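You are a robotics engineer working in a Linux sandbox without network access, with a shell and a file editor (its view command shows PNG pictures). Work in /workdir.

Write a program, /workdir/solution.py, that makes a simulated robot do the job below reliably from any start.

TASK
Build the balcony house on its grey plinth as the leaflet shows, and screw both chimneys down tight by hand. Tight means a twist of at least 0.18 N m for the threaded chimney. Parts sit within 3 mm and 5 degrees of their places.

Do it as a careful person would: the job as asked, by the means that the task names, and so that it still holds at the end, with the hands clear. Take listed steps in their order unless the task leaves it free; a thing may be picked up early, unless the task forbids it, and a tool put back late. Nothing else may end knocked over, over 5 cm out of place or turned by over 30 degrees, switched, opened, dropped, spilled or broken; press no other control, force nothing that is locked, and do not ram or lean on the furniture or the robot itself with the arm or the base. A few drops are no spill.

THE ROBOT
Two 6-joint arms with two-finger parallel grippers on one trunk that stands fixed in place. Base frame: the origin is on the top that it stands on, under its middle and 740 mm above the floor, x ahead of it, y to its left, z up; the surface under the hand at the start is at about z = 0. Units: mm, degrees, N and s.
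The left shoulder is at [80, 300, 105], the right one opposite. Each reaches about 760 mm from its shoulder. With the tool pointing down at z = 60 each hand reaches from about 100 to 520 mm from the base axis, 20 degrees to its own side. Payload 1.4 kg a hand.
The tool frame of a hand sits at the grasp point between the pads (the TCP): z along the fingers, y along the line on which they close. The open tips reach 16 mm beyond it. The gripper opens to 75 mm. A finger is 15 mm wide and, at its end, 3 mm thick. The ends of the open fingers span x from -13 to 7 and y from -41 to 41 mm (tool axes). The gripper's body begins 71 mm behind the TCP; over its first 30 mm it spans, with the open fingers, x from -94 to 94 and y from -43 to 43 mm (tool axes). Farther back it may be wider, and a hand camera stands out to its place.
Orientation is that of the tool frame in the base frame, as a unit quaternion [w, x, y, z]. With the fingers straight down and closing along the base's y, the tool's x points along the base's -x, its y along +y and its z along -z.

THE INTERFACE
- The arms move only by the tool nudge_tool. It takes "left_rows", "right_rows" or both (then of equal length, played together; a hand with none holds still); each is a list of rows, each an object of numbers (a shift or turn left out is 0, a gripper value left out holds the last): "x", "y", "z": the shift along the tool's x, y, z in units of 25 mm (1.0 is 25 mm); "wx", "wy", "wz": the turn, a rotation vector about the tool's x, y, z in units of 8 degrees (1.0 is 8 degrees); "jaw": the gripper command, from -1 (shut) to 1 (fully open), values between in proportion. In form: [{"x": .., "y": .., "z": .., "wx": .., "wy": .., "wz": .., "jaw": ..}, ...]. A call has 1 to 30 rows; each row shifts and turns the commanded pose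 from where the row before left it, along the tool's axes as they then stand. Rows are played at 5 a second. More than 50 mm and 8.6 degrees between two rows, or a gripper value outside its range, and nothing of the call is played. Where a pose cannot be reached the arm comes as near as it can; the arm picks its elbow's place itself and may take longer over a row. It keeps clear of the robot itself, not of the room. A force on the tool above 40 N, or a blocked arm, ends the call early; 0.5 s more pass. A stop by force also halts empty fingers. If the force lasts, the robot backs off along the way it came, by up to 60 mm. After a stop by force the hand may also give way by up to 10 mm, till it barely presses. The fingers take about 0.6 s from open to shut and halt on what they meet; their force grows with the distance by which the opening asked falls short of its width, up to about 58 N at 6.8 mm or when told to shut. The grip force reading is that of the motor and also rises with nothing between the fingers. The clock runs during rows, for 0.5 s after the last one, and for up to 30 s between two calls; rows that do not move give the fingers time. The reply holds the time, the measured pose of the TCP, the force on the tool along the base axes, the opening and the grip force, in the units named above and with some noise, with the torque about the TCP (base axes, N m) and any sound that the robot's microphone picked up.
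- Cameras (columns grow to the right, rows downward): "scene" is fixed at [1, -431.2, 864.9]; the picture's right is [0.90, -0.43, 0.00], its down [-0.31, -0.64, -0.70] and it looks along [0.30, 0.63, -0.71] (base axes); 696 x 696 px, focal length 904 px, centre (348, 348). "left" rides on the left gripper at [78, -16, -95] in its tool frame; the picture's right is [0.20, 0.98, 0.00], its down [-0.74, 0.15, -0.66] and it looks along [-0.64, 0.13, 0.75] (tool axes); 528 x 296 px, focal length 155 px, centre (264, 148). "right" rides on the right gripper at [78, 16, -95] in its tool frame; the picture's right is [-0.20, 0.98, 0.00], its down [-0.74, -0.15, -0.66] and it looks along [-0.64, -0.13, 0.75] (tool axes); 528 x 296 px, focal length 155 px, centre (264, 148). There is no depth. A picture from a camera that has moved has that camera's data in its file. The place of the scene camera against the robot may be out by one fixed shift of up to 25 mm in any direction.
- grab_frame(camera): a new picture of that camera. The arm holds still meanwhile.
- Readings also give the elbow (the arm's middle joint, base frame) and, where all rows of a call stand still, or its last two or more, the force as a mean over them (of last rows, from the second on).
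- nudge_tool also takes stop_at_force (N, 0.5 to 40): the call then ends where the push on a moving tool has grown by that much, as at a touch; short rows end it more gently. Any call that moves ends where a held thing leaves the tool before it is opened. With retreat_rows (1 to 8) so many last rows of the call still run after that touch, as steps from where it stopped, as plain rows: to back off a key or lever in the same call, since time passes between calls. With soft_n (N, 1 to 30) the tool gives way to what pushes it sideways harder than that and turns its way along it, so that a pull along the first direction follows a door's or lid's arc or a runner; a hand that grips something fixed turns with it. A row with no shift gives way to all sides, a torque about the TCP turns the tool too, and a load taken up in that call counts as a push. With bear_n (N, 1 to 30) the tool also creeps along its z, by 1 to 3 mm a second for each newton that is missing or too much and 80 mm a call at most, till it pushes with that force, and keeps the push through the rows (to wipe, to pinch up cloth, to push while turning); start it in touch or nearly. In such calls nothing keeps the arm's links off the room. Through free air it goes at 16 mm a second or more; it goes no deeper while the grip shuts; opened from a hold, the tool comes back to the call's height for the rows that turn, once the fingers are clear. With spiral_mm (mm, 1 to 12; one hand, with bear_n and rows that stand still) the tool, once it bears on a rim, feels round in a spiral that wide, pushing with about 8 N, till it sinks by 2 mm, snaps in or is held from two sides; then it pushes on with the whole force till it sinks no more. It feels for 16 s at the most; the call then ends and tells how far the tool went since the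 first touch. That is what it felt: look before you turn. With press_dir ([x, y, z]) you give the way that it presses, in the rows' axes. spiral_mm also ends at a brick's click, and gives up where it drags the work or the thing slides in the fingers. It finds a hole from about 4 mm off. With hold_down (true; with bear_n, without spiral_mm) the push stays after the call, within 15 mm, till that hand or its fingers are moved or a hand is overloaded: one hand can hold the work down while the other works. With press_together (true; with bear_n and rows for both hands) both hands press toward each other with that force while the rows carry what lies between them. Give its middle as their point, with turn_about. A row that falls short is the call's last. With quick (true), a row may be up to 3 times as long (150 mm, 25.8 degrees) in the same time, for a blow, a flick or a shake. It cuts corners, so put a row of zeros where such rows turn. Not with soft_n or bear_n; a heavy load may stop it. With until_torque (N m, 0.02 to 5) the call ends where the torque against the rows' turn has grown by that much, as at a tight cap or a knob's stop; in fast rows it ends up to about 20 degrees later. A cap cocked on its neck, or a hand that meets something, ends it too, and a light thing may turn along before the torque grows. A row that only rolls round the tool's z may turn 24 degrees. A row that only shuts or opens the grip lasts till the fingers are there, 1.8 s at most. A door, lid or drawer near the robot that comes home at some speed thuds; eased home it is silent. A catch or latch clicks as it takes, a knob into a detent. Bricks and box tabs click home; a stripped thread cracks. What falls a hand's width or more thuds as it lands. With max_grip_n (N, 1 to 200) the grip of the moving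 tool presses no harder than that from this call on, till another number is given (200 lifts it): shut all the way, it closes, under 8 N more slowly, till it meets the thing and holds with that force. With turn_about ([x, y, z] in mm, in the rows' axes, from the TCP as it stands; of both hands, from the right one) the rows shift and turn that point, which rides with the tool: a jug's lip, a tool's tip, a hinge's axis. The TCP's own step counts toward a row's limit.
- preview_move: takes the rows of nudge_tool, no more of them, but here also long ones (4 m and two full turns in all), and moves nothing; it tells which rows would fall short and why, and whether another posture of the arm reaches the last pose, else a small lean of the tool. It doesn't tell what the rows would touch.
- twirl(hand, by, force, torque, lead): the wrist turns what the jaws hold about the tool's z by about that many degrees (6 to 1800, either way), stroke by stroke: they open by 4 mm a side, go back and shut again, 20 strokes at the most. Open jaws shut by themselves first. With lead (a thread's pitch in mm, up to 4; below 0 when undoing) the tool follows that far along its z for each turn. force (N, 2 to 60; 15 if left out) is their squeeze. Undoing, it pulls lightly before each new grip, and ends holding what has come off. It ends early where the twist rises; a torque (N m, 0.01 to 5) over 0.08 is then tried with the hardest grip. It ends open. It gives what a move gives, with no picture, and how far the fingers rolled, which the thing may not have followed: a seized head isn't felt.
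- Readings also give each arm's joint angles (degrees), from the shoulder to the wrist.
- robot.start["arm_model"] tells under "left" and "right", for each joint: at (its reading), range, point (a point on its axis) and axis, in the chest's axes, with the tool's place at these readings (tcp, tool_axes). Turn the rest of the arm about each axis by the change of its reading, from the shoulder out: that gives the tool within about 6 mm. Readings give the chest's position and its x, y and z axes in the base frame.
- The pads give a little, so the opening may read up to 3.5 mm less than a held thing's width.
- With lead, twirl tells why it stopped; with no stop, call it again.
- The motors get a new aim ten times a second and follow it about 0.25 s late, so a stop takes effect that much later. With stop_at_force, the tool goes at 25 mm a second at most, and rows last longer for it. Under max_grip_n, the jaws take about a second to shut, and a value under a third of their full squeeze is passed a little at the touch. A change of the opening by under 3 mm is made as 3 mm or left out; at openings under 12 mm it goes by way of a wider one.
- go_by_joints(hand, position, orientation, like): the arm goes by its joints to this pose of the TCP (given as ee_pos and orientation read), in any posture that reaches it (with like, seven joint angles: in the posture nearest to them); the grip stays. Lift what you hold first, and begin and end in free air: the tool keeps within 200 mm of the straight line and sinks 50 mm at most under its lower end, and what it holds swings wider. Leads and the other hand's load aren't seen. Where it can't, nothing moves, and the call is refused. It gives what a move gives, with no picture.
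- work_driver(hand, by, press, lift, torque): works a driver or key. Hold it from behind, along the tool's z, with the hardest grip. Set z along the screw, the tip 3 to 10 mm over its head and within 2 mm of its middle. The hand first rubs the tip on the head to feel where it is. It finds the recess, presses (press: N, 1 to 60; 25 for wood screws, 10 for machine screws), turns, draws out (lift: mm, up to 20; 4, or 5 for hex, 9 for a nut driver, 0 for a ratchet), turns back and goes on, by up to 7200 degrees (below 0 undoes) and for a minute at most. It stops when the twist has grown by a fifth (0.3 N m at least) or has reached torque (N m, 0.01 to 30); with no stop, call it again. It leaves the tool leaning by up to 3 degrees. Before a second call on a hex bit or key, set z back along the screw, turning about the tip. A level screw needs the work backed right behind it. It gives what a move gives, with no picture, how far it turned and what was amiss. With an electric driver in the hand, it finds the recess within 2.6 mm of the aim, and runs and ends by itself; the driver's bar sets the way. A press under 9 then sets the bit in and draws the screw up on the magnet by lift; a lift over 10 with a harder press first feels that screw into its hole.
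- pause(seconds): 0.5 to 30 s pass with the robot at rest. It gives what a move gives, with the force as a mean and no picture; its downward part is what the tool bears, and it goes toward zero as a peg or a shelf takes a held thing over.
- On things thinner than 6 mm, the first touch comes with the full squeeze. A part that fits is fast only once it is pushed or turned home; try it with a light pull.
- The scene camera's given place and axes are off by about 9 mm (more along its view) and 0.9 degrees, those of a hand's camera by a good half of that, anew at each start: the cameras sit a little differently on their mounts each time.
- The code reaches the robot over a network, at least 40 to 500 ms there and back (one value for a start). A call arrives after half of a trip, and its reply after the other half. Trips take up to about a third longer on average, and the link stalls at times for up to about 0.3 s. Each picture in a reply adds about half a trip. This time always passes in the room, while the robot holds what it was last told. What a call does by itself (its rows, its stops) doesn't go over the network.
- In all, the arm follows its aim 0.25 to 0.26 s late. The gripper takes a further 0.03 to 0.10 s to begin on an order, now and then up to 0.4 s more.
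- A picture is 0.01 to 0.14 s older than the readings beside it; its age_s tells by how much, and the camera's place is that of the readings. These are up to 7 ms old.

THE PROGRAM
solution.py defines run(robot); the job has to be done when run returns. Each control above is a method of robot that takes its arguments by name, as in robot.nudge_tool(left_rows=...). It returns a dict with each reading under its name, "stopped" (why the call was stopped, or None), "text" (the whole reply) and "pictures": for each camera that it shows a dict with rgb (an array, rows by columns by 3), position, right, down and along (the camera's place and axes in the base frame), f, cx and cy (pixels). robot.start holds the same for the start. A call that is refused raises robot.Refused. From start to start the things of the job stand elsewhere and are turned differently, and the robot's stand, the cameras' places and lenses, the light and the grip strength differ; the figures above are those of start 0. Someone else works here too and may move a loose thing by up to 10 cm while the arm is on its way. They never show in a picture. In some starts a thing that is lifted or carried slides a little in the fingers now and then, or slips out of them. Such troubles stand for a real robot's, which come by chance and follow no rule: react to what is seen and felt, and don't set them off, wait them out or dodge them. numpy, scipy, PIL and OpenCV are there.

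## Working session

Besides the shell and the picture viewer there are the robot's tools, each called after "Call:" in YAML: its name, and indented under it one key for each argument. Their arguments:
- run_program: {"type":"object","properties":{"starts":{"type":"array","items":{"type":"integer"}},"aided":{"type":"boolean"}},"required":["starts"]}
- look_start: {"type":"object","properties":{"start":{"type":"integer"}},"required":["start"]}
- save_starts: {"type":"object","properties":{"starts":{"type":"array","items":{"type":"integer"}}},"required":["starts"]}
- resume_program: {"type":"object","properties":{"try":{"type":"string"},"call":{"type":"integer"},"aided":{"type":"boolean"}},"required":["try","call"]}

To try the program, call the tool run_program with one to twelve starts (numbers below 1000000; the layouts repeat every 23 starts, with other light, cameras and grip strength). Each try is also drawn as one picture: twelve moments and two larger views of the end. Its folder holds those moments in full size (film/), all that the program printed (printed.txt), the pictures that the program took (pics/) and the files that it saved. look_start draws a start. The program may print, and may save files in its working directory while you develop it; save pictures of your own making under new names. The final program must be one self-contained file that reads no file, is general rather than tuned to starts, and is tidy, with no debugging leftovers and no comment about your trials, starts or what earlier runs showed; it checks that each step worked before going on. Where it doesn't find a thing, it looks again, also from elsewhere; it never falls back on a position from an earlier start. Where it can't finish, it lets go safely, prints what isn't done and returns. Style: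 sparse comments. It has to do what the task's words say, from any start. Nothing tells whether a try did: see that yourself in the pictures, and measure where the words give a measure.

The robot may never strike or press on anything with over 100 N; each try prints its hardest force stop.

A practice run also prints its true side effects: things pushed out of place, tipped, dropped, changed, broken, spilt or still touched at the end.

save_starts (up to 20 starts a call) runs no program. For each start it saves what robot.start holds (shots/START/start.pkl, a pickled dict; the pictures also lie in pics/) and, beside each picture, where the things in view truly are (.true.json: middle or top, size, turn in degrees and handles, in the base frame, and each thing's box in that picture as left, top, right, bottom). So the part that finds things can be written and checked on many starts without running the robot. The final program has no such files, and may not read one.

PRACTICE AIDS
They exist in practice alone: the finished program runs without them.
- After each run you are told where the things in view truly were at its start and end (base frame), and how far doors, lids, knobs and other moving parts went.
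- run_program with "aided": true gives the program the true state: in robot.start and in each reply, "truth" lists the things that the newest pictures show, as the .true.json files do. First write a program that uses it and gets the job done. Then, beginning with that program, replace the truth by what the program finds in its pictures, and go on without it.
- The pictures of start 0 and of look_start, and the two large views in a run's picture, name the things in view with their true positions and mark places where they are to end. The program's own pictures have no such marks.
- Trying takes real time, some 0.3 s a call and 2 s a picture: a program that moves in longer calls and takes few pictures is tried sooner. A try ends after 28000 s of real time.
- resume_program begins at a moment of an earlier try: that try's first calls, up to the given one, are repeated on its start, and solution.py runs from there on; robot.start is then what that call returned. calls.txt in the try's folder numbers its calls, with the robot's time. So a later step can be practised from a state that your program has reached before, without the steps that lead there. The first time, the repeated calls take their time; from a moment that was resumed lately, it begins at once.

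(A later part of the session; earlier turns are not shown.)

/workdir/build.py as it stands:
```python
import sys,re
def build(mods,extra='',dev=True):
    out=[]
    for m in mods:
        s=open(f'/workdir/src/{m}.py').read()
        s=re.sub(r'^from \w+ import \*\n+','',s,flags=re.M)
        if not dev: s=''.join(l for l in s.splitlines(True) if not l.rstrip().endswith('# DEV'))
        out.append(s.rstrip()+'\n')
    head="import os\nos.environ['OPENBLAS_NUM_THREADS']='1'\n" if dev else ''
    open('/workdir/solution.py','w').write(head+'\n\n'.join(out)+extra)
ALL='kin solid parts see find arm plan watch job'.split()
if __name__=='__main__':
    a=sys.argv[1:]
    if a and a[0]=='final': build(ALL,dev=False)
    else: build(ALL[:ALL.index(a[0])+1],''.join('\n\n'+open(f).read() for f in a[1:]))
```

```bash
cd /workdir && python build.py final && cmp solution.py old/solution_031.py; sed -n 420,530p src/job.py; cat src/watch.py
```

```text
            return self.survey()
        if step in self.fitted:
            return self.screw(step)
        parts = [part for part in self.loose() if part.name == step.name]
        if not parts:
            raise Setback(f"the {step.name} is not to be found")
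        if not self.fitted and not self.handy(self.plinth, 7):
            return self.prepare_site()
        seat = self.seat(step)
        part = min(parts, key=lambda p: norm(p.middle - seat[:3, 3]) - 1000 * bool(self.leg and p is self.leg.part))
        level = raised(part.world, seat[2, 3] - part.world[2, 3])
        distance, angle = apart(level, seat @ twins(step.name))
        if self.leg and self.leg.final and self.leg.part.name == step.name and self.setbacks < 4 and (
                distance[0] < 3 and angle.min() < (23 if step.name == "chimney" else 10)):
            return self.adopt(self.leg._replace(part=part), step)
        self.carry(self.next_leg(part, raised(seat, step.release), step.entry - step.release + OVER_ENTRY), step)

    def clear_hands(self):
        for arm in self.arms:
            if arm.held:
                arm.jaws(0)
            if self.slipped(arm):
                self.forget(arm.held)
                arm.load(None)
            cramped = self.clearance(arm, arm.q[None], arm.width, self.obstacles(arm), self.unknown_height)[0] < 8
            if cramped and not arm.held:
                arm.jaws(opening_for(arm.width) if arm.squeeze > 5 else arm.width)
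                arm.line(backed(arm.tool, np.clip(self.unknown_height + 30 - arm.tool[2, 3], 50, 130)), 14)
            if arm.held:
                arm.line(raised(arm.tool, 20), 10)
                self.put_aside(arm)

    def recover(self, step):
        """Frees the hands after a setback, and finds the house and the parts again."""
        self.drag = None
        self.clear_hands()
        if not self.surveyed:
            return
        fell = self.just_lost
        if not fell:
            self.refind_house(self.views_of(self.plinth.middle, 2, 300) + [self.scene()])
        self.search({step.name} - {part.name for part in self.loose()} if step not in self.fitted else ())
        rail, balusters = ([s for s in self.fitted if s.name == name] for name in ("handrail", "baluster"))
        for easily_upset in (rail or balusters) * fell:
            self.confirm(easily_upset)

    def build(self):
        shaken, left = False, len(STEPS)
        for _ in range(200):
            checkpoint(self)  # DEV
            if len(self.undone()) < left:
                self.setbacks, left = 0, len(self.undone())
            if not left or self.setbacks > MOST_SETBACKS:
                break
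            try:
                if shaken:
                    self.recover(self.undone()[0])
                shaken = False
                try:
                    self.advance(self.undone()[0])
                except Stuck as stuck:
                    self.work_loose(stuck.part)
            except Exception as why:
                print("Setback:", why)
                log(traceback.format_exc()) if not isinstance(why, Setback) else 0  # DEV
                log("SETBACK", why); versus_truth(self)  # DEV
                self.setbacks, shaken = self.setbacks + 1, True

    def look_over(self):
        """Sees from the front that the fitted parts are still in their places."""
        arm, front = self.use(self.builder()), apply(self.plinth.world, (0, -50, 110))
        postures, ways = self.lookouts(arm, front, 330)
        sight = unit(apply_all(inv(arm.model(postures)[-1] @ arm.mount()), front[None])[:, 0])
        self.travel(arm, postures[(ways @ self.plinth.world[:3, 1] + abs(sight[:, 1] + 0.45)).argmin()], FULLY_OPEN)
        views = [self.look(arm), self.scene()]
        self.refind_house(views)
        outlines = align(views, self.house(), [view.node for view in views], self.parts, FINE[2:])
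        for step, leg in self.fitted.items():
            merit = rate(leg.part, outlines, views, self.parts, 0.5)
            log("look over", step.name, merit, getattr(leg.part, "dbg", 0), level=2)  # DEV
            if merit is not None and merit < 0.12:
                self.amiss.add(step)
        snap("over", views, outlines)  # DEV

    def finish(self):
        actions = [self.clear_hands, self.clear_hands, self.put_straight_down if self.undone() else self.look_over]
        for action in actions + [functools.partial(self.park, arm) for arm in self.arms]:
                action()
        left = [f"{step.name} not quite home" for step in self.amiss] + [
            f"{step.name} not {'tight' if step in self.fitted else 'fitted'}" for step in self.undone()]
        print("Not done: " + ", ".join(left) if left else "The house is built and both chimneys are tight.")
    def dev_relative(self, part, step): relative_truth(self, part, step)  # DEV


def rest_height(step):
    return THREAD_START if step.name == "chimney" else 0.0


def is_tight(twists):
    """Tight by two readings in a row, or by a lasting lower one when the house turns along."""
    return sum(twists[-2:]) > 2 * TIGHT or len(twists) > 4 and min(twists[-5:]) > 0.22


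def run(robot):
    cv2.setNumThreads(1)
    job = Job(robot)
    job.build()
    job.finish()
from plan import *

# ---------------------------------------------------------------- looking and calibrating

HAND_VIEW_SPREAD = (0.3, 0.3, 0.3, 0.07, 0.07, 0.07)
SCENE_VIEW_SPREAD = (1.0, 1.0, 1.0, 0.03, 0.03, 0.03)
FINE = (4.0, 2.5, 1.5, 1.2)
Shot = collections.namedtuple("Shot", "view arm q swing")


def fit_mount(arm, views):
    """Finds a hand camera's place from the open fingers in the mean of its pictures."""
    picture = dict(arm.robot.start["pictures"][arm.hand], rgb=np.mean([v.rgb for v in views], 0))
    fingers = Node(shift(500 * UP), shape=hand_shape(FULLY_OPEN, 0))
    camera = Node(fingers.T @ arm.given_mount, spread=ERROR_SPREAD[12:18])
    palm = Node(fingers.T, shape=Shape([box(ROBOT, -120, 12, -80, 80, -135, -57)]))
    view = View(picture, camera, [palm])
    Matcher(view).search([fingers], camera, camera.spread)
    outlines = align([view], [fingers], [camera], reaches=(3.0, 2.0, 1.5, 1.2))
    log("mount", arm.hand, twist(inv(camera.prior) @ camera.T), agreement(outlines))  # DEV
    if agreement(outlines)[0] > 0.5:
        arm.error[12:18] = arm.expected[12:18] = twist(inv(camera.prior) @ camera.T)
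        arm.certainty[12:18, 12:18] = normal_equations(outlines, [camera], 1.5)[0]


class Watch(Room):
    """Keeps the room's model true by looking."""

    def __init__(self, robot):
        super().__init__(robot)
        self.scene_node = Node(camera_pose(robot.start["pictures"]["scene"]), spread=(14, 14, 14, 0.6, 0.6, 0.6))
        self.greys, self.hints, self.just_lost, self.surveyed = {}, [], False, False

    def scene(self):
        picture = self.robot.grab_frame(camera="scene")["pictures"]["scene"]
        node = Node(self.scene_node.T, spread=SCENE_VIEW_SPREAD)
        bodies = [MAST_BODY] + [body for arm in self.arms for body in arm.bodies()]
        return View(picture, node, bodies, self.greys.get("scene"))

    def look(self, arm):
        for _ in range(3):
            before = arm.tool
            picture = self.robot.grab_frame(camera=arm.hand)["pictures"][arm.hand]
            arm.note_pose(camera_pose(picture) @ inv(arm.given_mount))
            if apart(before, arm.tool)[0] < 0.6:
                break
            log("still moving", apart(before, arm.tool), level=2)  # DEV
        node = Node(arm.tool @ arm.mount(), spread=HAND_VIEW_SPREAD)
        own = arm.bodies()
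        bodies = [MAST_BODY, *arm.other.bodies(), *own[:3], Node(inv(arm.mount()), node, shape=own[-1].shape)]
        return View(picture, node, bodies, self.greys.get(arm.hand))

    def lookouts(self, arm, point, farthest):
        """Free postures from which a hand's camera sees a point, and the ways from the point to the camera."""
        q = RANDOM.uniform((-100, -30, 35, -10, 25, -112), (85, 50, 135, 84, 155, 112), (5000, 6))
        tools = arm.model(q)[-1]
        x, y, z = apply_all(inv(tools @ arm.mount()), point[None])[:, 0].T
        hand = apply_all(tools, hand_shape(FULLY_OPEN, 0).corners[::3])
        good = (abs(x) < 0.8 * z) & (abs(y + 0.35 * z) < 0.4 * z) & (abs(hand[..., :2] - (270, 0)) < (230, 760)).all((1, 2))
        q, out = q[good], (tools[good] @ arm.mount())[:, :3, 3] - point
        free = self.clearance(arm, q, FULLY_OPEN, self.obstacles(arm), self.unknown_height) > AMPLE - 0.1
        q, out = q[free], out[free]
        hidden = cast(point, unit(out), [p for p in self.parts if norm(p.middle - point) > 1])[0] < norm(out)
        distance = norm(out) + 150 * hidden
        best = np.argsort(distance)[:max(6, (distance < farthest).sum())]
        return q[best], unit(out[best])

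    def tour(self, arm, points, farthest):
        """Looks at each point from a posture and a side unlike the others."""
        chosen, shots = [np.r_[arm.q, 0 * UP]], []
        for point in points:
            ways = np.hstack(self.lookouts(self.use(arm), point, farthest))
            if len(ways):
                unlike = norm((ways[:, None] - chosen) * (1, 1, 1, 1, 1, 0.5, 100, 100, 100)).min(1)
                chosen.append(ways[unlike.argmax()])
        chosen = [way[:6] for way in chosen[1:]]
        while chosen:
            self.travel(arm, chosen.pop(abs(np.array(chosen) - arm.q).max(1).argmin()), FULLY_OPEN)
            shots.append(Shot(self.look(arm), arm, arm.q, arm.swing))
        return shots

    def views_of(self, point, count, farthest):
        arm = min(self.arms, key=lambda arm: norm(arm.foot - point))
        return [shot.view for shot in self.tour(arm, [point] * count, farthest)]

    def calibrate(self, shots, scenes, reaches=(2.0, 1.2)):
        """Fits the arms' errors, the cameras and the parts to all the pictures together."""
        def predicted(shot, error):
            return shot.arm.model(shot.q, shot.swing, error)[-1] @ shot.arm.mount(error)

        def solve(H, g):
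            n, m = len(g), len(ERROR_MEAN)
            H, g = np.pad(H, (0, 2 * m)), np.pad(g, (0, 2 * m))
            own = {arm: slice(n + k * m, n + k * m + m) for k, arm in enumerate(self.arms)}
            for arm, e in own.items():
                H[e, e], g[e] = arm.certainty, arm.certainty @ (arm.error - arm.expected)
            for k, (shot, J) in enumerate(zip(shots, slopes)):
                node, v, e = shot.view.node, slice(6 * k, 6 * k + 6), own[shot.arm]
                H[e, v] = -J / node.spread ** 2
                H[v, e] = H[e, v].T
                H[e, e] -= H[e, v] @ J.T
                g[e] += H[e, v] @ twist(inv(node.prior) @ node.T)
            step = np.linalg.solve(H, g)
            for arm, e in own.items():
                arm.error = arm.error - step[e]
            for shot in shots:
                shot.view.node.prior = predicted(shot, shot.arm.error)
            return step[:n]

        slopes, nudges = [], 0.01 * np.eye(len(ERROR_MEAN))
        for shot in shots:
            prior = shot.view.node.prior = predicted(shot, shot.arm.error)
            slopes.append(100 * twist(inv(prior) @ np.array([predicted(shot, shot.arm.error + d) for d in nudges])))
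        parts = [part for part in self.parts if part.name != "leaflet"]
        for part in parts:
            part.ground(30, 20)
        outlines = align([shot.view for shot in shots] + scenes, parts,
                         [shot.view.node for shot in shots] + [self.scene_node] + parts, self.parts, reaches, solve)
        for arm in self.arms:
            arm.node.T = arm.model(arm.q, arm.swing)[-1]
        return outlines

    def place_shot(self, shot, spread):
        """Finds where a picture was taken from; tells whether the known parts fit it."""
        node = shot.view.node
        parts = [part for part in self.parts if part.name != "leaflet"]
        node.put(shot.arm.model(shot.q, shot.swing)[-1] @ shot.arm.mount(), 3 * np.array(spread))
        Matcher(shot.view).search(parts, node, spread, self.parts, count=int(300 * spread[0]))
        share, amount = agreement(align([shot.view], parts, [node], self.parts))
        log("shot", shot.arm.hand, spread[0], twist(inv(node.prior) @ node.T), round(share, 2), round(amount), level=2)  # DEV
        node.spread = np.array(HAND_VIEW_SPREAD)
        return share > 0.52 and amount > 50

    def place_shots(self, shots, scenes):
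        placed = []
        for shot in shots * 2:
            if all(shot is not other for other in placed):
                before = sum(other.arm is shot.arm for other in placed)
                mm, degrees = (13, 2.7) if before < 2 else (6, 1.5) if before < 5 else (3, 0.6)
                if self.place_shot(shot, (mm,) * 3 + (degrees,) * 3):
                    placed.append(shot)
                    if before in (1, 4):
                        self.calibrate(placed, scenes, (1.5,))
        self.calibrate(placed, scenes)
        return placed

    def first_sight(self, views):
        """Finds what the scene camera shows, and from that how it hangs over the table."""
        grey = self.greys["scene"] = commonest_grey(np.concatenate([view.table_colours() for view in views]))
        for view in views:
            view.node, view.grey = self.scene_node, grey
        for name in STOCK:
            before = len(self.parts)
            hunt([name], views, self.parts, slack=6 if before < 2 else 3 if before < 4 else 2)
            if before < len(self.parts) < 9:
                self.calibrate([], views)
        log("first sight", len(self.parts), self.missing())  # DEV
        if len(self.parts) < 3:
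            raise Setback("the kit is not in sight")

    def first_tour(self, arm):
        middles = np.array([part.middle for part in self.parts if part.name != "leaflet"])
        near = np.resize(middles[np.argsort(norm(middles - arm.foot))], (8, 3))
        shots = self.tour(arm, (near + near.mean(0)) / 2, 430)
        views = [shot.view for shot in shots]
        fit_mount(arm, views)
        grey = self.greys[arm.hand] = commonest_grey(np.concatenate([view.table_colours() for view in views]))
        for view in views:
            view.grey, view.robot_bodies[-1].T = grey, inv(arm.mount())
        return shots

    def forget(self, part):
        self.parts.remove(part)
        self.hints = [part.middle * (1, 1, 0) + 25 * UP] + self.hints[:3]
        self.just_lost = True

    def refind_house(self, views, without=None):
        """Refines where the house stands, searching ever wider if it has been moved."""
        plinth, before, tries = self.plinth, self.plinth.T, []
        bodies = [part for part in self.house() if part is not without]
        for slide, view in [(0, None), *itertools.product((6, 20, 45, 60), views[-3:])]:
            plinth.T, views[-1].node.T = before, views[-1].node.prior
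            if slide:
                Matcher(view).search(bodies, plinth, (slide, slide, 0, 0, 0, slide / 3), self.parts, (5.0, 2.4, 1.6))
            plinth.ground(2, 1.5)
            outlines = align(views, bodies, [plinth, views[-1].node], self.parts, FINE)
            tries.append((agreement(outlines)[0], plinth.T))
            doubtful = any(share < 0.68 and amount > 60 for share, amount in (agreement(outlines, None, v) for v in views))
            if max(t[0] for t in tries) > 0.6 and (len(tries) > len(views) or not doubtful):
                break
        share, plinth.T = max(tries, key=lambda t: t[0])
        log("house", twist(inv(before) @ plinth.T), np.array([t[0] for t in tries]), [np.round(agreement(outlines, None, v), 2) for v in views])  # DEV
        if share < 0.4:
            plinth.T = before
            raise Setback("the house is not to be seen in its place")

    def take_stock(self, views):
        """Forgets the loose parts whose places these pictures show empty; tells whether there were any."""
        gone = []
        for part in self.loose():
            near = [view for view in best_views(views, part.middle, 2, 12)
                    if norm(part.middle - view.eye) < min(0.09 * part.shape.radius, 2.8) * view.f]
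            copy, others = Part(part.name, part.T), [p for p in self.parts if p is not part]
            copy.loosen(3, 3)
            merit = rate(copy, align(near, [copy], [copy], others, (3.0, 1.5)), near, others)
            log("stock", part.name, part.middle, merit, copy.dbg, [v.f for v in near]) if merit is not None and merit < 0.35 else 0  # DEV
            if merit is not None and merit < 0.15:
                gone.append(part)
        for part in gone:
            self.forget(part)
        return bool(gone)

    def track_down(self, name, point, views, duds):
        """Takes a closer look at what may be a missing part; tells whether there was anything to look at."""
        merit, part = locate(name, point, views, self.parts, duds)
        log("sighted", name, merit, part.middle, part.world[2, :3])  # DEV
        if merit < 0.22:
            return False
        self.parts += [part] * (merit > 0.5)
        try:
            views += self.views_of(part.middle, 4, 150 + part.shape.radius)
        finally:
            self.parts = [p for p in self.parts if p is not part]
        merit, part = locate(name, part.middle, best_views(views, part.middle, 7) or views[-1:], self.parts, duds, part)
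        if merit > least_merit(name):
            self.parts.append(at_rest(merit, part, best_views(views, part.middle, 7), self.parts))
            part = self.parts[-1]  # DEV
        else:
            duds.append(part.middle)
        log("located", name, merit, part.middle, part.world[2, :3], part.base, getattr(part, "dbg", 0))  # DEV
        snap("located" + name, views[-4:], [Outline(v, part, self.parts) for v in views[-4:]]); keep_views(self, views)  # DEV
        return True

    def search(self, needed=STOCK):
        """Looks for missing parts where they were last, then all over the table for needed or bulky ones."""
        middle = np.mean(self.hints or [part.middle for part in self.parts], 0)
        grid = sorted(lattice((170, 430), np.arange(-600, 601, 300), [25]).reshape(-1, 3), key=lambda p: norm(p - middle))
        duds, keen = collections.defaultdict(list), 2 * len(self.hints) * self.just_lost
        for k, point in enumerate(self.hints * 2 + grid):
            if not any(k < keen or name in needed or SHAPES[name].radius > 40 for name in set(self.missing()) - set(FIXTURES)):
                break
            views = self.views_of(point, 5, 360)
            for arm in self.arms:
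                self.park(arm)
            views.append(self.scene())
            if k < keen:
                with contextlib.suppress(Setback):
                    self.refind_house(views)
                self.take_stock(views)
            else:
                hunt(self.missing(), views, self.parts)
            for name in (name for name in self.missing() if name in TOPPLED):
                for _ in range(lacking(name, self.parts) + 1):
                    if not lacking(name, self.parts) or not self.track_down(name, point, views, duds[name]):
                        break
            log("searched", point, self.missing())  # DEV
        self.just_lost = False
        if set(self.missing()) <= set(FIXTURES):
            self.hints = []

    def keep_out_of_sight(self, arm):
        """Lets a parked arm rest farther out if it hides the site from the scene camera."""
        eye = self.scene_node.T[:3, 3]
        sight = self.plinth.middle + RANDOM.uniform(-100, 100, (200, 3)) - eye
        if (cast(eye, unit(sight), arm.bodies())[0] < norm(sight)).mean() > 0.1:
            arm.rest_reach = REST_STRETCHED
        log("rest", arm.hand, arm.rest_reach)  # DEV

    def survey(self):
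        """Gets the arms clear, finds the kit, and learns the errors of arms and cameras."""
        self.parts, self.strip, scenes = [], None, [self.scene()]
        for arm in (arm for arm in self.arms if arm.tool[2, 3] < self.unknown_height):
            arm.line(raised(arm.tool, max(0, 165 - arm.tool[2, 3])), 30, opening=FULLY_OPEN)
            outward = SIDE[arm.hand] * heading(arm.tool[:3, 3] - arm.foot)
            arm.play(np.linspace(arm.q, rest_joints(arm, outward), 9)[1:])
        for arm in self.arms:
            self.park(arm)
        scenes.append(self.scene())
        self.first_sight(scenes)
        middle = np.mean([part.middle for part in self.parts], 0)
        order = sorted(self.arms, key=lambda arm: norm(arm.foot - middle))
        shots = self.place_shots([shot for arm in order for shot in self.first_tour(arm)], scenes)
        views = scenes[1:] + [shot.view for shot in shots]
        self.dev_shots = shots, scenes  # DEV
        review(self.parts, views)
        log("reviewed", len(shots), len(self.parts), self.missing())  # DEV
        hunt(self.missing(), views, self.parts)
        log("hunted", self.missing())  # DEV
        self.search()
        if not self.named("plinth") or not self.named("leaflet"):
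            raise Setback("the plinth or the leaflet is not in sight")
        corners = np.concatenate([apply(p.world, p.shape.corners) for p in self.loose() + [self.plinth]])
        self.strip = np.array([(40, corners[:, 1].min()), (455, corners[:, 1].max())])
        for arm in order[::-1]:
            big = sorted((p.middle for p in self.parts if 60 < p.shape.radius < 200), key=lambda p: norm(p - arm.foot))
            shots += [shot for shot in self.tour(arm, big[:6 if arm is order[0] else 3], 230)
                      if self.place_shot(shot, (2, 2, 2, 0.4, 0.4, 0.4))]
        outlines = self.calibrate(shots, scenes, (2.0, 1.4, 1.2))
        log("calibrated", len(shots), agreement(outlines), self.missing(), "rms", np.sqrt(np.mean([twist(inv(s.view.node.prior) @ s.view.node.T) ** 2 for s in shots], 0)))  # DEV
        for arm in self.arms: log(arm.hand, arm.error, level=2)  # DEV
        if agreement(outlines)[0] < 0.5:
            raise Setback("the pictures do not agree with one another")
        self.keep_out_of_sight(order[1])
        self.surveyed = True
```

```bash
cd /workdir && cat src/find.py
```

```text
from see import *

# ---------------------------------------------------------------- finding things

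STOCK = {"plinth": 1, "roof": 1, "floor": 1, "door": 1, "shutter": 2, "door rack": 1, "peg rack": 1,
         "leaflet": 2, "upper storey": 1, "ground storey": 1, "handrail": 1, "baluster": 4, "chimney": 2}
FIXTURES = ("door rack", "peg rack", "leaflet")
SYMMETRY = {"roof": 2, "handrail": 2, "door": 2, "shutter": 2, "door rack": 2, "peg rack": 2,
            "chimney": 8, "baluster": 24}
LOOKALIKES = [("ground storey", "upper storey"), ("door rack", "peg rack")]
PANELS = ("door", "shutter")
FACING_ROBOT = rz(-90)
RACK_FLOOR = 6.0
SIDES_DOWN = [rx(90), ry(90), rx(-90), ry(-90), rx(180)]
TOPPLED = {"ground storey": SIDES_DOWN, "upper storey": SIDES_DOWN, "door": SIDES_DOWN[:2],
           "shutter": SIDES_DOWN[:2], "floor": [rx(188.4), rx(90)], "baluster": [rx(90)],
           "roof": [rx(221.5), rx(180), ry(90)], "handrail": [rx(90)], "chimney": [rx(85.2), rx(180)]}


def twins(name):
    """The turns that leave a part looking the same."""
    return rz(np.linspace(0, 360, SYMMETRY.get(name, 1), endpoint=False))


def bottom(name, poses):
    return (poses[..., 2, :3] @ SHAPES[name].corners.T).min(-1) + poses[..., 2, 3]


def on_table(name, poses):
    return raised(poses, -bottom(name, poses))


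@functools.cache
def rests(name):
    """Poses in which a part may lie at the origin, the upright one first."""
    return on_table(name, np.array([np.eye(4), *TOPPLED.get(name, [])]))


def tipping(a, b):
    """The least turn from one direction to another, as a rotation vector."""
    return unit(np.cross(a, b)) * np.degrees(np.arccos(np.clip((a * b).sum(-1, keepdims=True), -1, 1)))


def turned_about(point, v):
    return shift(point) @ untwist(np.concatenate([0 * v, v], -1)) @ shift(-point)


class Part(Node):
    """A thing of the kit. Its base is the height that it rests at, or None if it is propped up."""

    def __init__(self, name, T, base=0.0):
        super().__init__(T, shape=SHAPES[name])
        self.name, self.base = name, base

    @property
    def racked(self):
        return self.base == RACK_FLOOR

    @property
    def upset(self):
        return bool(self.base is None or self.world[2, 2] < 0.9)

    def level(self, base):
        """The nearest pose in which the part would rest at that height."""
        T, ups = self.world, (rests(self.name)[:, None] @ twins(self.name))[..., 2, :3].reshape(-1, 3)
        T = T @ turned_about(self.shape.middle, tipping(ups[(ups @ T[2, :3]).argmax()], T[2, :3]))
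        return raised(on_table(self.name, T), base)

    def off(self, T):
        return norm(apply(T, self.shape.corners) - apply(self.world, self.shape.corners)).max()

    def loosen(self, slide, swivel, rise=0.25, tilt=0.15):
        """Sets the spread round the present pose, given along and across the table."""
        R = self.world[:3, :3] ** 2
        self.put(self.T, np.sqrt(np.square([(slide, slide, rise), (tilt, tilt, swivel)]) @ R).ravel())

    def ground(self, slide, swivel):
        """As loosen, round the pose in which the part rests."""
        if self.base is None:
            return self.loosen(slide, swivel, slide, swivel)
        self.loosen(slide, swivel)
        self.prior = self.level(self.base)

    def depth_in(self, other):
        """How deep the middles of this part's solids lie in another's."""
        p = apply(inv(other.world) @ self.world, (self.shape.low + self.shape.high) / 2)[:, None]
        return np.minimum(p - other.shape.low, other.shape.high - p).min(2).max()


def sightings(view, name, known):
    """Places on the table where a picture shows a part's paint that nothing known explains."""
    shape = SHAPES[name]
    paint, step, height = shape.paint[0], max(3.0, shape.radius / 16), 16 if name == "plinth" else shape.middle[2]
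    grid = lattice(np.arange(-60, 720, step), np.arange(-860, 860, step), [height])[:, :, 0]
    uv = view.project(grid)
    mass = lookup(view.paint_maps[paint], uv) / np.float32(255) * view.within(uv)
    mass[(mass < 0.4) | (norm(grid - view.eye) > min(0.15 * shape.radius, 3.2) * view.f)] = 0
    if name.endswith("rack"):
        mass *= np.any([norm(grid - k.middle) < 130 for k in known if k.name in PANELS], 0)
    hit = cast(view.eye, unit(grid[mass > 0] - view.eye), [*known, *view.robot_bodies])[1]
    mass[mass > 0] *= ~np.isin(hit, (paint, ROBOT, PAPER, STEEL))
    size = 0.3 * shape.radius / step
    peak = cv2.GaussianBlur(mass, (0, 0), size) - 0.8 * cv2.GaussianBlur(mass, (0, 0), 3 * size)
    i, j = np.nonzero((peak == cv2.dilate(peak, np.ones((int(2 * size) * 2 + 1,) * 2))) & (peak > 0.08))
    return [(peak[i[k], j[k]], grid[i[k], j[k]], view) for k in np.argsort(-peak[i, j])[:7]]


def gathered(seen, radius):
    """Joins sightings of the same place: spots with their views, the likeliest first."""
    while seen:
        peaks, spots = (np.array([s[k] for s in seen]) for k in (0, 1))
        near = norm(spots[:, None] - spots) < radius
        group = near[(near @ peaks ** 2).argmax()]
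        yield sorted((s[1:] for s, inside in zip(seen, group) if inside),
                     key=lambda s: norm(s[0] - s[1].eye) / s[1].f + 9 * (not best_views([s[1]], s[0], 1, 30)))
        seen = [s for s, inside in zip(seen, group) if not inside]


def guesses(matcher, name, spot, known):
    """The poses round a spot that suit one picture best."""
    shape, view, base = SHAPES[name], matcher.view, RACK_FLOOR * (name in PANELS)
    pixels = shape.radius * view.f / norm(spot - view.eye)
    blurs = (5.0, 2.4, 1.6) if pixels > 70 else (2.4, 1.6, 1.0) if pixels > 15 else (1.6, 1.0, 1.0)
    starts, swivel = raised(rz(np.arange(0, 360 / SYMMETRY.get(name, 1), 22.5)), base), 7
    starts = shift((spot - apply_all(starts, shape.middle[None])[:, 0]) * (1, 1, 0)) @ starts
    if name == "leaflet":
        offsets = lattice((-40, 10, 60), (-90, -30, 30, 90), [-spot[2]]).reshape(-1, 3)
        starts, swivel = shift(spot + offsets) @ FACING_ROBOT, 2.5
    found = []
    for T in starts:
        part = Part(name, T, base)
        part.loosen(min(2 + shape.radius / 7, 22), swivel)
        found.append((matcher.search([part], part, part.spread, known, blurs, 400), part))
    found.sort(key=lambda f: -f[0])
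    return [part for score, part in found[:3] if score > max(0.2, 0.75 * found[0][0])]


def rate(part, outlines, views, others, benefit=0.15):
    """Tells from 0 to 1 how well a part suits the pictures; None if they hardly show it."""
    edges, amount = agreement(outlines, part)
    if amount < 3 + part.shape.radius / 5:
        return None
    colour = colour_agreement(views, part, [k for k in others if k is not part])
    part.dbg = edges, colour, amount  # DEV
    return edges * min(1.0, benefit + colour)


def judge(part, views, known, slack=1.0):
    others = [k for k in known if k is not part]
    part.loosen(6, 6, *((6, 6) if part.base is None else (0.25 * slack ** 2, 0.15 * slack)))
    merit = rate(part, align(views, [part], [part], others), views, others)
    return 0.0 if merit is None or any(part.depth_in(k) > 3.5 for k in others) else merit


def best_views(views, point, count, rim=3):
    views = [v for v in views if v.within(v.project(point), rim)
             and cast(v.eye, unit([point - v.eye]), v.robot_bodies)[0][0] > norm(point - v.eye)]
    return sorted(views, key=lambda v: norm(point - v.eye) / v.f)[:count]


def lacking(name, known):
    return STOCK[name] - sum(part.name == name for part in known)


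def least_merit(name):
    return 0.3 if name == "leaflet" else 0.5


def best_reading(part, views, others, slack=1.0):
    """Tries a part as its lookalike and turned round; gives the merit and the best of them."""
    names = next((group for group in LOOKALIKES if part.name in group), [part.name])
    turns = [np.eye(4), rx(180)][:1 + part.upset]
    if part.name == "handrail":  # alike on both sides, and nearly so one hole along
        turns = [turns[-1 if part.world[2, 2] < 0 else 0] @ shift((x, 0, 0)) for x in (0, -PEG_PITCH, PEG_PITCH)]
    if part.name not in (*SYMMETRY, "leaflet"):
        turns += [T @ rz(180) for T in turns]
    middle, rated = part.shape.middle, []
    for name, half_turn in itertools.product(names, turns):
        option = Part(name, part.world @ shift(middle) @ half_turn @ shift(-middle), part.base)
        merit = judge(option, views, others, slack)
        amount = sum(Outline(view, option, others).weight.sum() for view in views) if len(turns) > 1 else 1
        rated.append((merit * amount ** 0.5, merit, option))
    log("reading", part.name, [np.round(r[:2], 2) for r in rated], level=2)  # DEV
    first, second = (sorted(rated, key=lambda r: -r[0]) * 2)[:2]
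    close = first is not second and second[0] > 0.75 * first[0]
    upset = close and second[0] > first[0] * math.exp(0.15 * paint_lead(views, first[2], second[2], others))
    return (second if upset else first)[1:]


def one_hole_along(part, views, known):
    """Whether this is the handrail, and the pictures show it a hole's distance from where it is thought to be."""
    if part.name != "handrail":
        return False
    others = [k for k in known if k is not part]
    shifted = [Part(part.name, part.world @ shift((k * PEG_PITCH, 0, 0))) for k in BOTH]
    log("one hole", [round(paint_lead(views, option, part, others), 2) for option in shifted])  # DEV
    return any(paint_lead(views, option, part, others) > 0.4 for option in shifted)


def at_rest(merit, part, views, others):
    """Takes a part as lying flat on the table or standing in its rack, if that suits the pictures as well."""
    for base in (RACK_FLOOR, 0.0) if part.name in PANELS and part.world[2, 2] > 0.9 else (0.0,):
        flat = Part(part.name, part.level(base), base)
        gap = part.off(flat.T)
        if gap < 2 or gap < 9 and judge(flat, views, others) > 0.92 * merit:
            return flat
    return part


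def hunt(names, views, known, slack=1.0):
    """Adds to the known parts the upright ones of these kinds that one view shows and others bear out."""
    seen = {name: [] for name in names if lacking(name, known)}
    for view, name in itertools.product(views, seen):
        seen[name] += sightings(view, name, known)
    for name, shape in ((name, SHAPES[name]) for name in seen):
        for group in itertools.islice(gathered(seen[name], 8 + shape.radius / 2), lacking(name, known) + 3):
            for spot, view in group[:2 * bool(lacking(name, known))]:
                matcher, some = Matcher(view, shape.paint[0]), list(dict.fromkeys([view] + best_views(views, spot, 5)))
                rated = [(judge(part, some[:3], known, slack), part) for part in guesses(matcher, name, spot, known)]
                merit, part = max(rated, key=lambda r: r[0], default=(0, None))
                if merit > 0.6 * least_merit(name):
                    merit, part = best_reading(part, some, known, slack)
                log("hunt", name, spot, len(group), merit, level=2)  # DEV
                if merit > least_merit(name) and lacking(part.name, known):
                    known.append(part)
                    break


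def review(known, views):
    """Takes the best reading of each part, and drops what the views don't bear out."""
    rated = [best_reading(part, best_views(views, part.middle, 7), [k for k in known if k is not part])
             for part in known]
    known.clear()
    for merit, part in sorted(rated, key=lambda r: -r[0]):
        if merit > 0.8 * least_merit(part.name) and lacking(part.name, known):
            known.append(part)


# ---------------------------------------------------------------- finding a fallen part, however it lies

SKETCH_POINTS = 72


@functools.cache
def sketches(name):
    """A part's edges as seen from all round: the directions, and for each the points, tangents, weights and inner sides."""
    part, k = Part(name, shift(300 * UP)), np.arange(140)
    cameras = shift(part.middle) @ rz(137.5 * k) @ ry(np.degrees(np.arccos(1 - (k + 0.5) / 70))) @ shift(-330 * UP)
    picture, rows = dict(rgb=np.zeros((200, 200, 3)), f=2200 / part.shape.radius ** 0.5, cx=100, cy=100), []
    for camera in cameras:
        o = Outline(View(picture, Node(camera)), part)
        some = np.resize(np.argsort(-o.weight * RANDOM.uniform(0.3, 1, len(o.weight))), SKETCH_POINTS)
        rows.append(np.c_[o.points, o.along, o.weight, o.inward][some].T)
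    return -cameras[:, :3, 2], np.float32(rows)


class Clues:
    """What one picture shows of a missing part round a point: edges, and paint that nothing known explains."""

    def __init__(self, view, name, point, known):
        self.view, self.name, self.scale = view, name, view.f / norm(point - view.eye)
        uv = lattice(*(np.arange(1.5, n, 3) for n in view.size)).swapaxes(0, 1)
        depth, hit = (cv2.resize(np.float32(a).reshape(uv.shape[:2]), view.size, interpolation=cv2.INTER_NEAREST)
                      for a in cast(view.eye, view.rays(uv.reshape(-1, 2)), [*known, *view.robot_bodies])[:2])
        areas = [view.paint_maps[paint] / np.float32(255) * cv2.erode(np.float32(~np.isin(hit, (paint, ROBOT, PAPER))), None)
                 for paint in dict.fromkeys(SHAPES[name].paint) if paint != DARK]
        self.area, self.depth = sum(areas), depth
        self.field = cv2.merge([view.grain, *(cv2.Sobel(areas[0], -1, *d, scale=0.4) for d in ((1, 0), (0, 1)))])

    def votes(self, points):
        uv = self.view.project(points)
        shown = self.view.within(uv) & (norm(points - self.view.eye) < lookup(self.depth, uv, cv2.INTER_NEAREST) + 5)
        return np.array([lookup(self.area, uv) * shown, shown])

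    def scores(self, poses, blur, count):
        """For each pose, the sums of edges met, of paint met and of edges in sight."""
        view, blur, out = self.view, max(1.0, blur * self.scale), []
        field = cv2.GaussianBlur(self.field, (0, 0), blur) * blur
        directions, drawings = sketches(self.name)
        middle = np.float32(SHAPES[self.name].middle)[:, None]
        for C in np.array_split(np.float32(inv(view.node.world) @ poses), len(poses) // 1500 + 1):
            drawing = drawings[((inv(C)[:, :3, 3] - middle.T) @ directions.T).argmax(1), :, :count]
            p, t = C[:, :3, :3] @ drawing[:, :3] + C[:, :3, 3:], C[:, :3, :3] @ drawing[:, 3:6]
            inner = 0.65 * p + 0.35 * (C[:, :3, :3] @ middle + C[:, :3, 3:])
            x, within = (c[:, :2] / np.maximum(c[:, 2:], 1) for c in (p, inner))
            uv, within = (c.swapaxes(1, 2) * np.float32(view.f) + np.float32(view.centre) for c in (x, within))
            du, dv = (t[:, :2] - x * t[:, 2:]).swapaxes(0, 1)
            found, length = lookup(field, uv), du * du + dv * dv + 1e-6
            edges = ((found[..., 0] * (dv * dv - du * du) - 2 * found[..., 1] * du * dv) / length
                     + (found[..., 3] * du - found[..., 2] * dv) * drawing[:, 7] / np.sqrt(length))
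            shown = view.within(uv) & (np.sqrt((p * p).sum(1)) < lookup(self.depth, uv, cv2.INTER_NEAREST) + 5)
            weight = drawing[:, 6] * shown / drawing[:, 6].sum(1, keepdims=True)
            out.append([(weight * value).sum(1) for value in (edges, lookup(self.area, within), 1)])
        return np.concatenate(out, 1)


def scatter(name, point, clues, known, duds, count=30000):
    """Random poses lying on whatever is under them, most of them where the pictures show stray paint."""
    shape, cell = SHAPES[name], 4.0
    span = np.arange(-280, 281, cell)
    grid, above = lattice(span, span, [0])[:, :, 0] + point * (1, 1, 0), point + 9000 * UP
    rays = unit(grid - above)
    relief = (above[2] + rays[..., 2] * cast(above, rays.reshape(-1, 3), known)[0].reshape(len(span), -1)).clip(0)
    odds = 0
    for height in {round(h / 8) * 8 for h in apply_all(rests(name), shape.middle[None])[:, 0, 2]}:
        paint, shown = sum(clue.votes(grid + (relief + height)[..., None] * UP) for clue in clues)
        odds = np.maximum(odds, paint / (shown + 1))
    odds = odds * (abs(grid[..., :2] - (310, 0)) < (370, 850)).all(2)
    for dud in duds:
        odds = odds * (norm(grid - dud * (1, 1, 0)) > 10 + shape.radius / 2)
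    odds = (odds ** 3 * np.exp(-(norm(grid - point) / 200) ** 2)).ravel() + 1e-9
    spots = grid.reshape(-1, 3)[RANDOM.choice(len(odds), count, p=odds / odds.sum())]
    spots += RANDOM.normal(size=(count, 3)) * (1, 1, 0) * (2 + shape.radius / 8)
    tilts = RANDOM.normal(size=(count, 3)) * RANDOM.choice((0, 0, 0, 10, 25, 70), (count, 1))
    poses = rz(RANDOM.uniform(0, 360, count)) @ RANDOM.choice(rests(name), count) @ turned_about(shape.middle, tilts)
    poses = on_table(name, shift(spots - apply_all(poses, shape.middle[None])[:, 0]) @ poses)
    lift = np.zeros(count)
    for corner in sketches(name)[1][::3, :3, 0]:
        p = poses[:, :3, :3] @ corner + poses[:, :3, 3]
        i, j = np.rint((p - grid[0, 0])[:, :2].T / cell).astype(int).clip(0, len(span) - 1)
        lift = np.maximum(lift, relief[i, j] - p[:, 2])
    return raised(poses, lift * (np.arange(count) % 4 > 0))


def locate(name, point, views, known, duds=(), guess=None):
    """The pose round a point that suits all the pictures best: its merit and the part."""
    shape, clues = SHAPES[name], [Clues(view, name, point, known) for view in views]

    def score(poses, blur, count):
        edges, paint, shown = sum(clue.scores(poses.reshape(-1, 4, 4), blur, count) for clue in clues)
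        return (edges / (shown + 1) * (0.25 + paint / (shown + 0.5))).reshape(poses.shape[:-2])

    poses, size = scatter(name, point, clues, known, duds), 1.5 + shape.radius / 9
    scores = score(poses, size, 30)
    for keep, tries, share in ((250, 24, 1), (120, 30, 0.85), (60, 50, 0.7), (30, 70, 0.5), (16, 90, 0.35), (10, 120, 0.25)):
        poses, blur = poses[np.argsort(-scores)[:keep]], share * size
        steps = RANDOM.normal(size=(2, keep, tries, 3)) * np.linspace(0, blur, tries)[:, None]
        poses = shift(steps[0]) @ poses[:, None] @ turned_about(shape.middle, steps[1] * 85 / shape.radius)
        scores = score(poses, blur, SKETCH_POINTS)
        poses, scores = poses[np.arange(keep), scores.argmax(1)], scores.max(1)
    rated = []
    for part in [Part(name, T, None) for T in poses[np.argsort(-scores)]] + [guess] * bool(guess):
        if part is guess or len(rated) < 3 and all(norm(part.middle - other.middle) > 4 for _, other in rated):
            near = best_views(views, part.middle, 7)
            merit, part = best_reading(part, near, known)
            rated.append((float(merit * min(1, len(near) / 3 + 0.1)), part))
    log("locate", name, np.sort(scores)[::-3], [(round(m, 2), p.middle.round()) for m, p in rated], level=2)  # DEV
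    return max(rated, key=lambda r: r[0])
def log(*a, level=1): pass  # DEV
def snap(*a): pass  # DEV
def record(*a): pass  # DEV
```

```bash
cd /workdir && cat src/arm.py src/parts.py
```

```text
from find import *

# ---------------------------------------------------------------- the arms

# True less read: joint zeros, sag per N m, the camera's mount, the foot's place, joint 1's play.
ERROR_MEAN = np.r_[np.zeros(6), 0, 0.04, 0.05, 0.3, 0.85, 0, np.zeros(6), 0, 0, 0, 0, -1, 0, 0.15]
ERROR_SPREAD = np.r_[1, 1, 1, 2.5, 2.5, 2.5, 0.01, 0.03, 0.07, 0.12, 0.3, 0.01,
                     4, 4, 4, 0.6, 0.6, 0.6, 10, 4, 4, 0.4, 0.5, 0.1, 0.04]
FRICTION_BAND = np.array([0.24, 0.48, 0.58, 0.42, 0.38, 0.42])
FULLY_OPEN = 75.0
REST_FOLDED, REST_STRETCHED = 290.0, 380.0


class Setback(Exception):
    """A step did not work out; the job goes on from what is seen next."""


class Arm:
    """One arm. Its poses are true ones, converted to and from readings by an error model."""

    def __init__(self, robot, hand):
        self.robot, self.hand, self.foot, self.rest_reach = robot, hand, foot(hand), REST_FOLDED
        self.error, self.node = ERROR_MEAN.copy(), Node(np.eye(4))
        self.expected, self.certainty = ERROR_MEAN.copy(), np.diag(ERROR_SPREAD ** -2)
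        self.swing, self.q, self.held, self.other, self.balks = 0.0, None, None, None, []
        self.note(robot.start)
        self.aim, self.sag, self.doubt = self.q, np.zeros(6), np.ones(6)
        self.given_mount = inv(fk(hand, self.q)) @ camera_pose(robot.start["pictures"][hand])

    def model(self, q, swing=0.0, error=None):
        e = self.error if error is None else error
        q = q + e[:6] + e[6:12] * gravity_moments(self.hand, q)
        q[..., 0] -= e[24] * swing
        return self.stand(e) @ np.array(frames(self.hand, q))

    def stand(self, error):
        return shift(self.foot) @ untwist(error[18:24]) @ shift(-self.foot)

    def mount(self, error=None):
        return self.given_mount @ untwist((self.error if error is None else error)[12:18])

    def joints(self, T):
        q = ik(self.hand, inv(self.stand(self.error)) @ T) - self.error[:6]
        q[..., 0] += self.error[24] * self.swing
        return q - self.error[6:12] * gravity_moments(self.hand, q)

    @property
    def tool(self):
        return self.node.T

    def bodies(self):
        links = self.model(self.q)
        return [Node(links[k], shape=shape) for k, shape in LIMB_SHAPES.items()] + [
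            Node(self.tool, shape=hand_shape(round(self.width), 2.5))]

    def note_pose(self, reading):
        q = ik(self.hand, reading)
        if self.q is not None:
            self.swing = float(np.clip(self.swing + (q[0] - self.q[0]) / 0.15, -1, 1))
        self.q = q
        self.node.T = self.model(q, self.swing)[-1]

    def note(self, reply):
        self.width = float(reply[self.hand + "_gripper_width"])
        self.squeeze = float(reply[self.hand + "_grip_force"])
        self.torque, self.stop = np.array(reply[self.hand + "_wrist_torque"]), reply.get("stopped")
        reading = shift(reply[self.hand + "_ee_pos"])
        reading[:3, :3] = Rotation.from_quat(np.roll(reply[self.hand + "_orientation"], -1)).as_matrix()
        self.note_pose(reading)
        self.reply, self.force = reply, np.array(reply[self.hand + "_force"])  # DEV

    def send(self, rows, **options):
        """Plays rows; tells whether they were cut short. A stop ends both arms' aims where they stand."""
        for k in range(0, len(rows), 30):
            reply = self.robot.nudge_tool(**{self.hand + "_rows": rows[k:k + 30]}, **options)
            self.note(reply)
            record(self, len(rows))  # DEV
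            if reply["stopped"]:
                self.other.note(reply)
                self.other.aim = self.other.q
            if reply["stopped"] or "out of reach" in reply["text"]:
                self.aim = self.q
                if self.held and "left the tool" in str(reply["stopped"]):
                    raise Setback(f"the {self.held.name} slipped out of the fingers")
                return True
        return False

    def play(self, path, opening=None, touching=False, slack=2.0, **options):
        """Runs through joint readings, aiming beyond them by what friction and weight hold back."""
        path = np.r_[[self.q], np.clip(path, LOW + 1, HIGH - 1.2)]
        lead = (self.aim - self.q - self.sag).clip(-slack * FRICTION_BAND, slack * FRICTION_BAND)
        aims, run = [fk(self.hand, self.aim)], np.zeros(6)
        for before, q in zip(path, path[1:]):
            way, run = np.sign(q - before), (run + q - before).clip(-0.8, 0.8)
            share = abs(q - before) / np.where(way * lead < FRICTION_BAND, 0.25, 1.5)
            lead = lead + (way * FRICTION_BAND - lead) * np.minimum(share, 1)
            self.aim = q + self.sag + lead
            aim = fk(self.hand, self.aim)
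            distance, angle = apart(aims[-1], aim)
            aims += list(straight(aims[-1], aim, 45)[1:]) if distance > 48 or angle > 8.4 else [aim]
        steps = twist(inv(np.array(aims[:-1])) @ np.array(aims[1:])) / (25, 25, 25, 8, 8, 8)
        rows = [dict(zip(("x", "y", "z", "wx", "wy", "wz"), step)) for step in steps.tolist()]
        if opening is not None:
            rows[0]["jaw"] = self.jaw_value(opening)
        self.wanted = path[-1]  # DEV
        stopped = self.send(rows, **options)
        lag = path[-1] - self.q
        if not stopped and not touching and abs(lag).max() < 2:
            gain = (abs(run) > 0.7) * self.doubt / (self.doubt + 1)
            self.sag, self.doubt = (self.sag + gain * lag).clip(-1.5, 1.5), self.doubt * (1 - gain) + 0.03
        return stopped

    def balk(self, goal):
        self.balks.append(goal)
        raise Setback(f"the {self.hand} arm " + (f"was stopped: {self.stop}" if self.stop else "fell short of its aim"))

    def follow(self, path, opening=None):
        """Plays a path through free air, where a miss at its end shows that the aim is out of step."""
        if self.play(path, opening):
            self.balk(path[-1])
        distance, angle = apart(*fk(self.hand, np.array([self.q, path[-1]])))
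        astray = abs(self.q - path[-1]).max() > 6
        if astray or not self.held and (distance > 13 or angle > 2.8):
            log("aim reset", distance, angle)  # DEV
            self.aim = self.aim + self.q - path[-1]
        if astray:
            self.balk(path[-1])

    @staticmethod
    def jaw_value(opening):
        return float(np.clip(2 * opening / FULLY_OPEN - 1, -1, 1))

    def jaws(self, opening):
        self.send([{"jaw": self.jaw_value(opening)}])

    def load(self, part):
        self.held, self.sag, self.doubt = part, np.zeros(6), np.array([0.1, 1, 1, 1, 0.5, 0.2]) * (1 if part else 0.3)

    def ease(self):
        self.play([self.q], slack=0)

    def line(self, T, step=20.0, **options):
        return self.play(self.joints(straight(self.tool, T, step)[1:]), **options)

    def settle(self, T, within=0.7, step=20.0):
        """Goes straight to a pose and works off what friction and load leave over."""
        goal, beyond = T, np.zeros(3)
        for again in range(6):
            stopped = self.line(shift(beyond) @ goal, step)
            miss = (T - self.tool)[:3, 3]
            miss[2] -= miss[2].clip(-1.5, 1.5)
            askew = apart(self.tool, T)[1] > 0.6 + within / 2
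            if stopped or norm(miss) > 14 or norm(miss * (1, 1, 0.7)) < within and not askew:
                break
            goal = T if askew else shift(miss) @ self.tool
            beyond = (beyond + 0.6 * miss * (abs(miss) > 2.5) * bool(again)).clip(-4, (4, 4, 8))
        if stopped or norm(miss) > 5:
            self.balk(self.joints(T))
from solid import *

# ---------------------------------------------------------------- the kit and the robot's body

PEG_PITCH = 36
PEG_X = [k * PEG_PITCH for k in (-1.5, -0.5, 0.5, 1.5)]


def storey(height, slots, half, frame, paint):
    solids = [box(WHITE, -70, 70, -10.5, 23.3, 0, height)]
    walls = [-70] + [x + k * half for x in slots for k in BOTH] + [70]
    solids += [box(WHITE, a, b, -20, -10.5, 0, height) for a, b in zip(walls[::2], walls[1::2])]
    for x in slots:
        solids.append(box(paint, x - half, x + half, -20, -10.5, 0, 4.7))
        solids += [box(paint, x + k * frame, x + k * (frame + 8), -23.3, -20, 0, height - 0.8)
                   for k in BOTH]
    return solids + [hole(45 * k, 0.3, z, 4.2) for k in BOTH for z in (0, height)]


def panel(paint, half, pane, sill):
    return [box(paint, -half, half, -4, 4, 0, 62.8)] + [
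        patch(DARK, 1.3 * k, pane * k, y, sill, 57) for k in BOTH for y in (-4, 4)]


SOLIDS = {
    "plinth": [box(STONE, -84.7, 84.7, -59.7, 59.7, 0, 19.7)]
    + [drum(STEEL, 45 * k, 28, 19.7, 212, 2.9) for k in BOTH]
    + [box(BLUE, 68 * k - 4.2, 68 * k + 4.2, -36.2, -27.8, 19.7, 90) for k in BOTH],
    "ground storey": storey(70, [0], 18.5, 15, BLUE)
    + [patch(RED, 23 * k, 70 * k, -20, 0, 20) for k in BOTH]
    + [patch(BLUE, 34.3 * k, 55.7 * k, -20, 30, 55) for k in BOTH],
    "door": panel(GREEN, 18, 11.8, 40.2),
    "floor": [box(BROWN, -78, 78, -27.5, 47.5, 0, 6.8), box(BROWN, -78, 78, -47.5, -27.5, 0, 17.8)]
    + [hole(45 * k, 22.5, z, 4.6) for k in BOTH for z in (0, 6.8)]
    + [hole(x, -37.5, 17.8, 4.8) for x in PEG_X],
    "upper storey": storey(72, [-30, 30], 14.5, 11, RED),
    "shutter": panel(YELLOW, 14, 8.9, 43),
    "baluster": [drum(BLUE, 0, 0, *d, sides=12) for d in (
        (0, 10, 3.8), (10, 13.5, 6.3), (13.5, 19, 4.4, 6.2), (19, 29.3, 6.2, 4.4),
        (29.3, 32, 6.3), (32, 39.4, 2.9))],
    "handrail": [box(RED, -70, 70, -8, 8, 0, 10.8)] + [hole(x, 0, z, 4) for x in PEG_X for z in (0, 10.8)],
    "roof": [beam(CLAY, -88, 88, [(-46, 0), (46, 0), (46, 5), (11, 21.5), (-11, 21.5), (-46, 5)]),
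             box(CLAY, -88, 88, -11, 11, 20, 36)] + [hole(45 * k, 0, z, 4) for k in BOTH for z in (0, 36)],
    "chimney": [drum(WHITE, 0, 0, *d, sides=8) for d in (
        (0, 24, 10.1), (24, 26.8, 12.1), (26.8, 30, 12.1, 5.8))] + [hole(0, 0, z, 5.4) for z in (0, 30)],
    "door rack": [box(WOOD, -85, 85, -15, 15, 0, 17.8)],
    "peg rack": [box(WOOD, -85, 85, -14, 14, 0, 15)]
    + [hole(x, 0, 15, 5) for x in (-63, -21, 21, 63)],
    "leaflet": [beam(PAPER, -210, 210, [(-96.5, 0), (-94, 0), (39, 264), (37, 265)]),
                box(PAPER, -210, 210, -90, 96.5, 0, 1.5)],
}
SHAPES = {name: Shape(solids) for name, solids in SOLIDS.items()}

# Sections of a finger from its tip back: z, least x, inner and outer y.
FINGER = np.array([(14.6, -4.4, 0, 2.75), (3.6, -16, 0.4, 4.8), (-11.8, -29.3, 0.95, 7.6),
                   (-51.2, -63.5, 3.4, 24.2), (-62, -100, 4.1, 26)])
FINGER_FACE = 5.8
# Capsules round the arm: frame, two ends, radius.
LIMBS = [(0, (0, 0, -85), (5, 0, -30), 45), (1, (0, -16, 0), (0, 16, 0), 40),
         (1, (0, 0, 40), (0, 0, 230), 35), (2, (0, -16, 0), (0, 16, 0), 40),
         (2, (-55, -16, 20), (-55, 16, 20), 36), (2, (-52, 0, 40), (0, 0, 250), 31),
         (3, (0, -12, 0), (0, 12, 0), 34), (3, (-70, 0, 72), (0, 0, 72), 34),
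         (3, (-10, 0, 20), (-10, 0, 60), 34), (5, (0, 0, 0), (0, 0, 65), 30)]
MAST = [((-12, 0, 0), (-12, 0, 35), 66), ((-15, 0, 60), (-165, 0, 580), 36),
        ((-155, 0, 600), (-145, 0, 740), 60)]


@functools.lru_cache(8)
def hand_shape(width, rim):
    half = width / 2
    solids = [box(ROBOT, -102, 8 + rim, -max(43, half + 26 + rim), max(43, half + 26 + rim), -130, -64 + rim)]
    for k in BOTH:
        rings = [np.array([(x - rim, a - rim, z), (FINGER_FACE + rim, a - rim, z),
                           (FINGER_FACE + rim, b + rim, z), (x - rim, b + rim, z)]) + (0, half, rim)
                 for z, x, a, b in FINGER]
        solids += [(ROBOT, a * (1, k, 1), b * (1, k, 1), "sharp") for a, b in zip(rings, rings[1:])]
    return Shape(solids)


LIMB_SHAPES = {k: Shape([limb(a, b, r + 3) for j, a, b, r in LIMBS if j == k]) for k in (0, 1, 2, 3, 5)}
LIMB_SHAPES[6] = Shape([box(ROBOT, -15, 100, -36, 36, -135, -104)])
MAST_BODY = Node(np.eye(4), shape=Shape([limb(*m) for m in MAST]))
```

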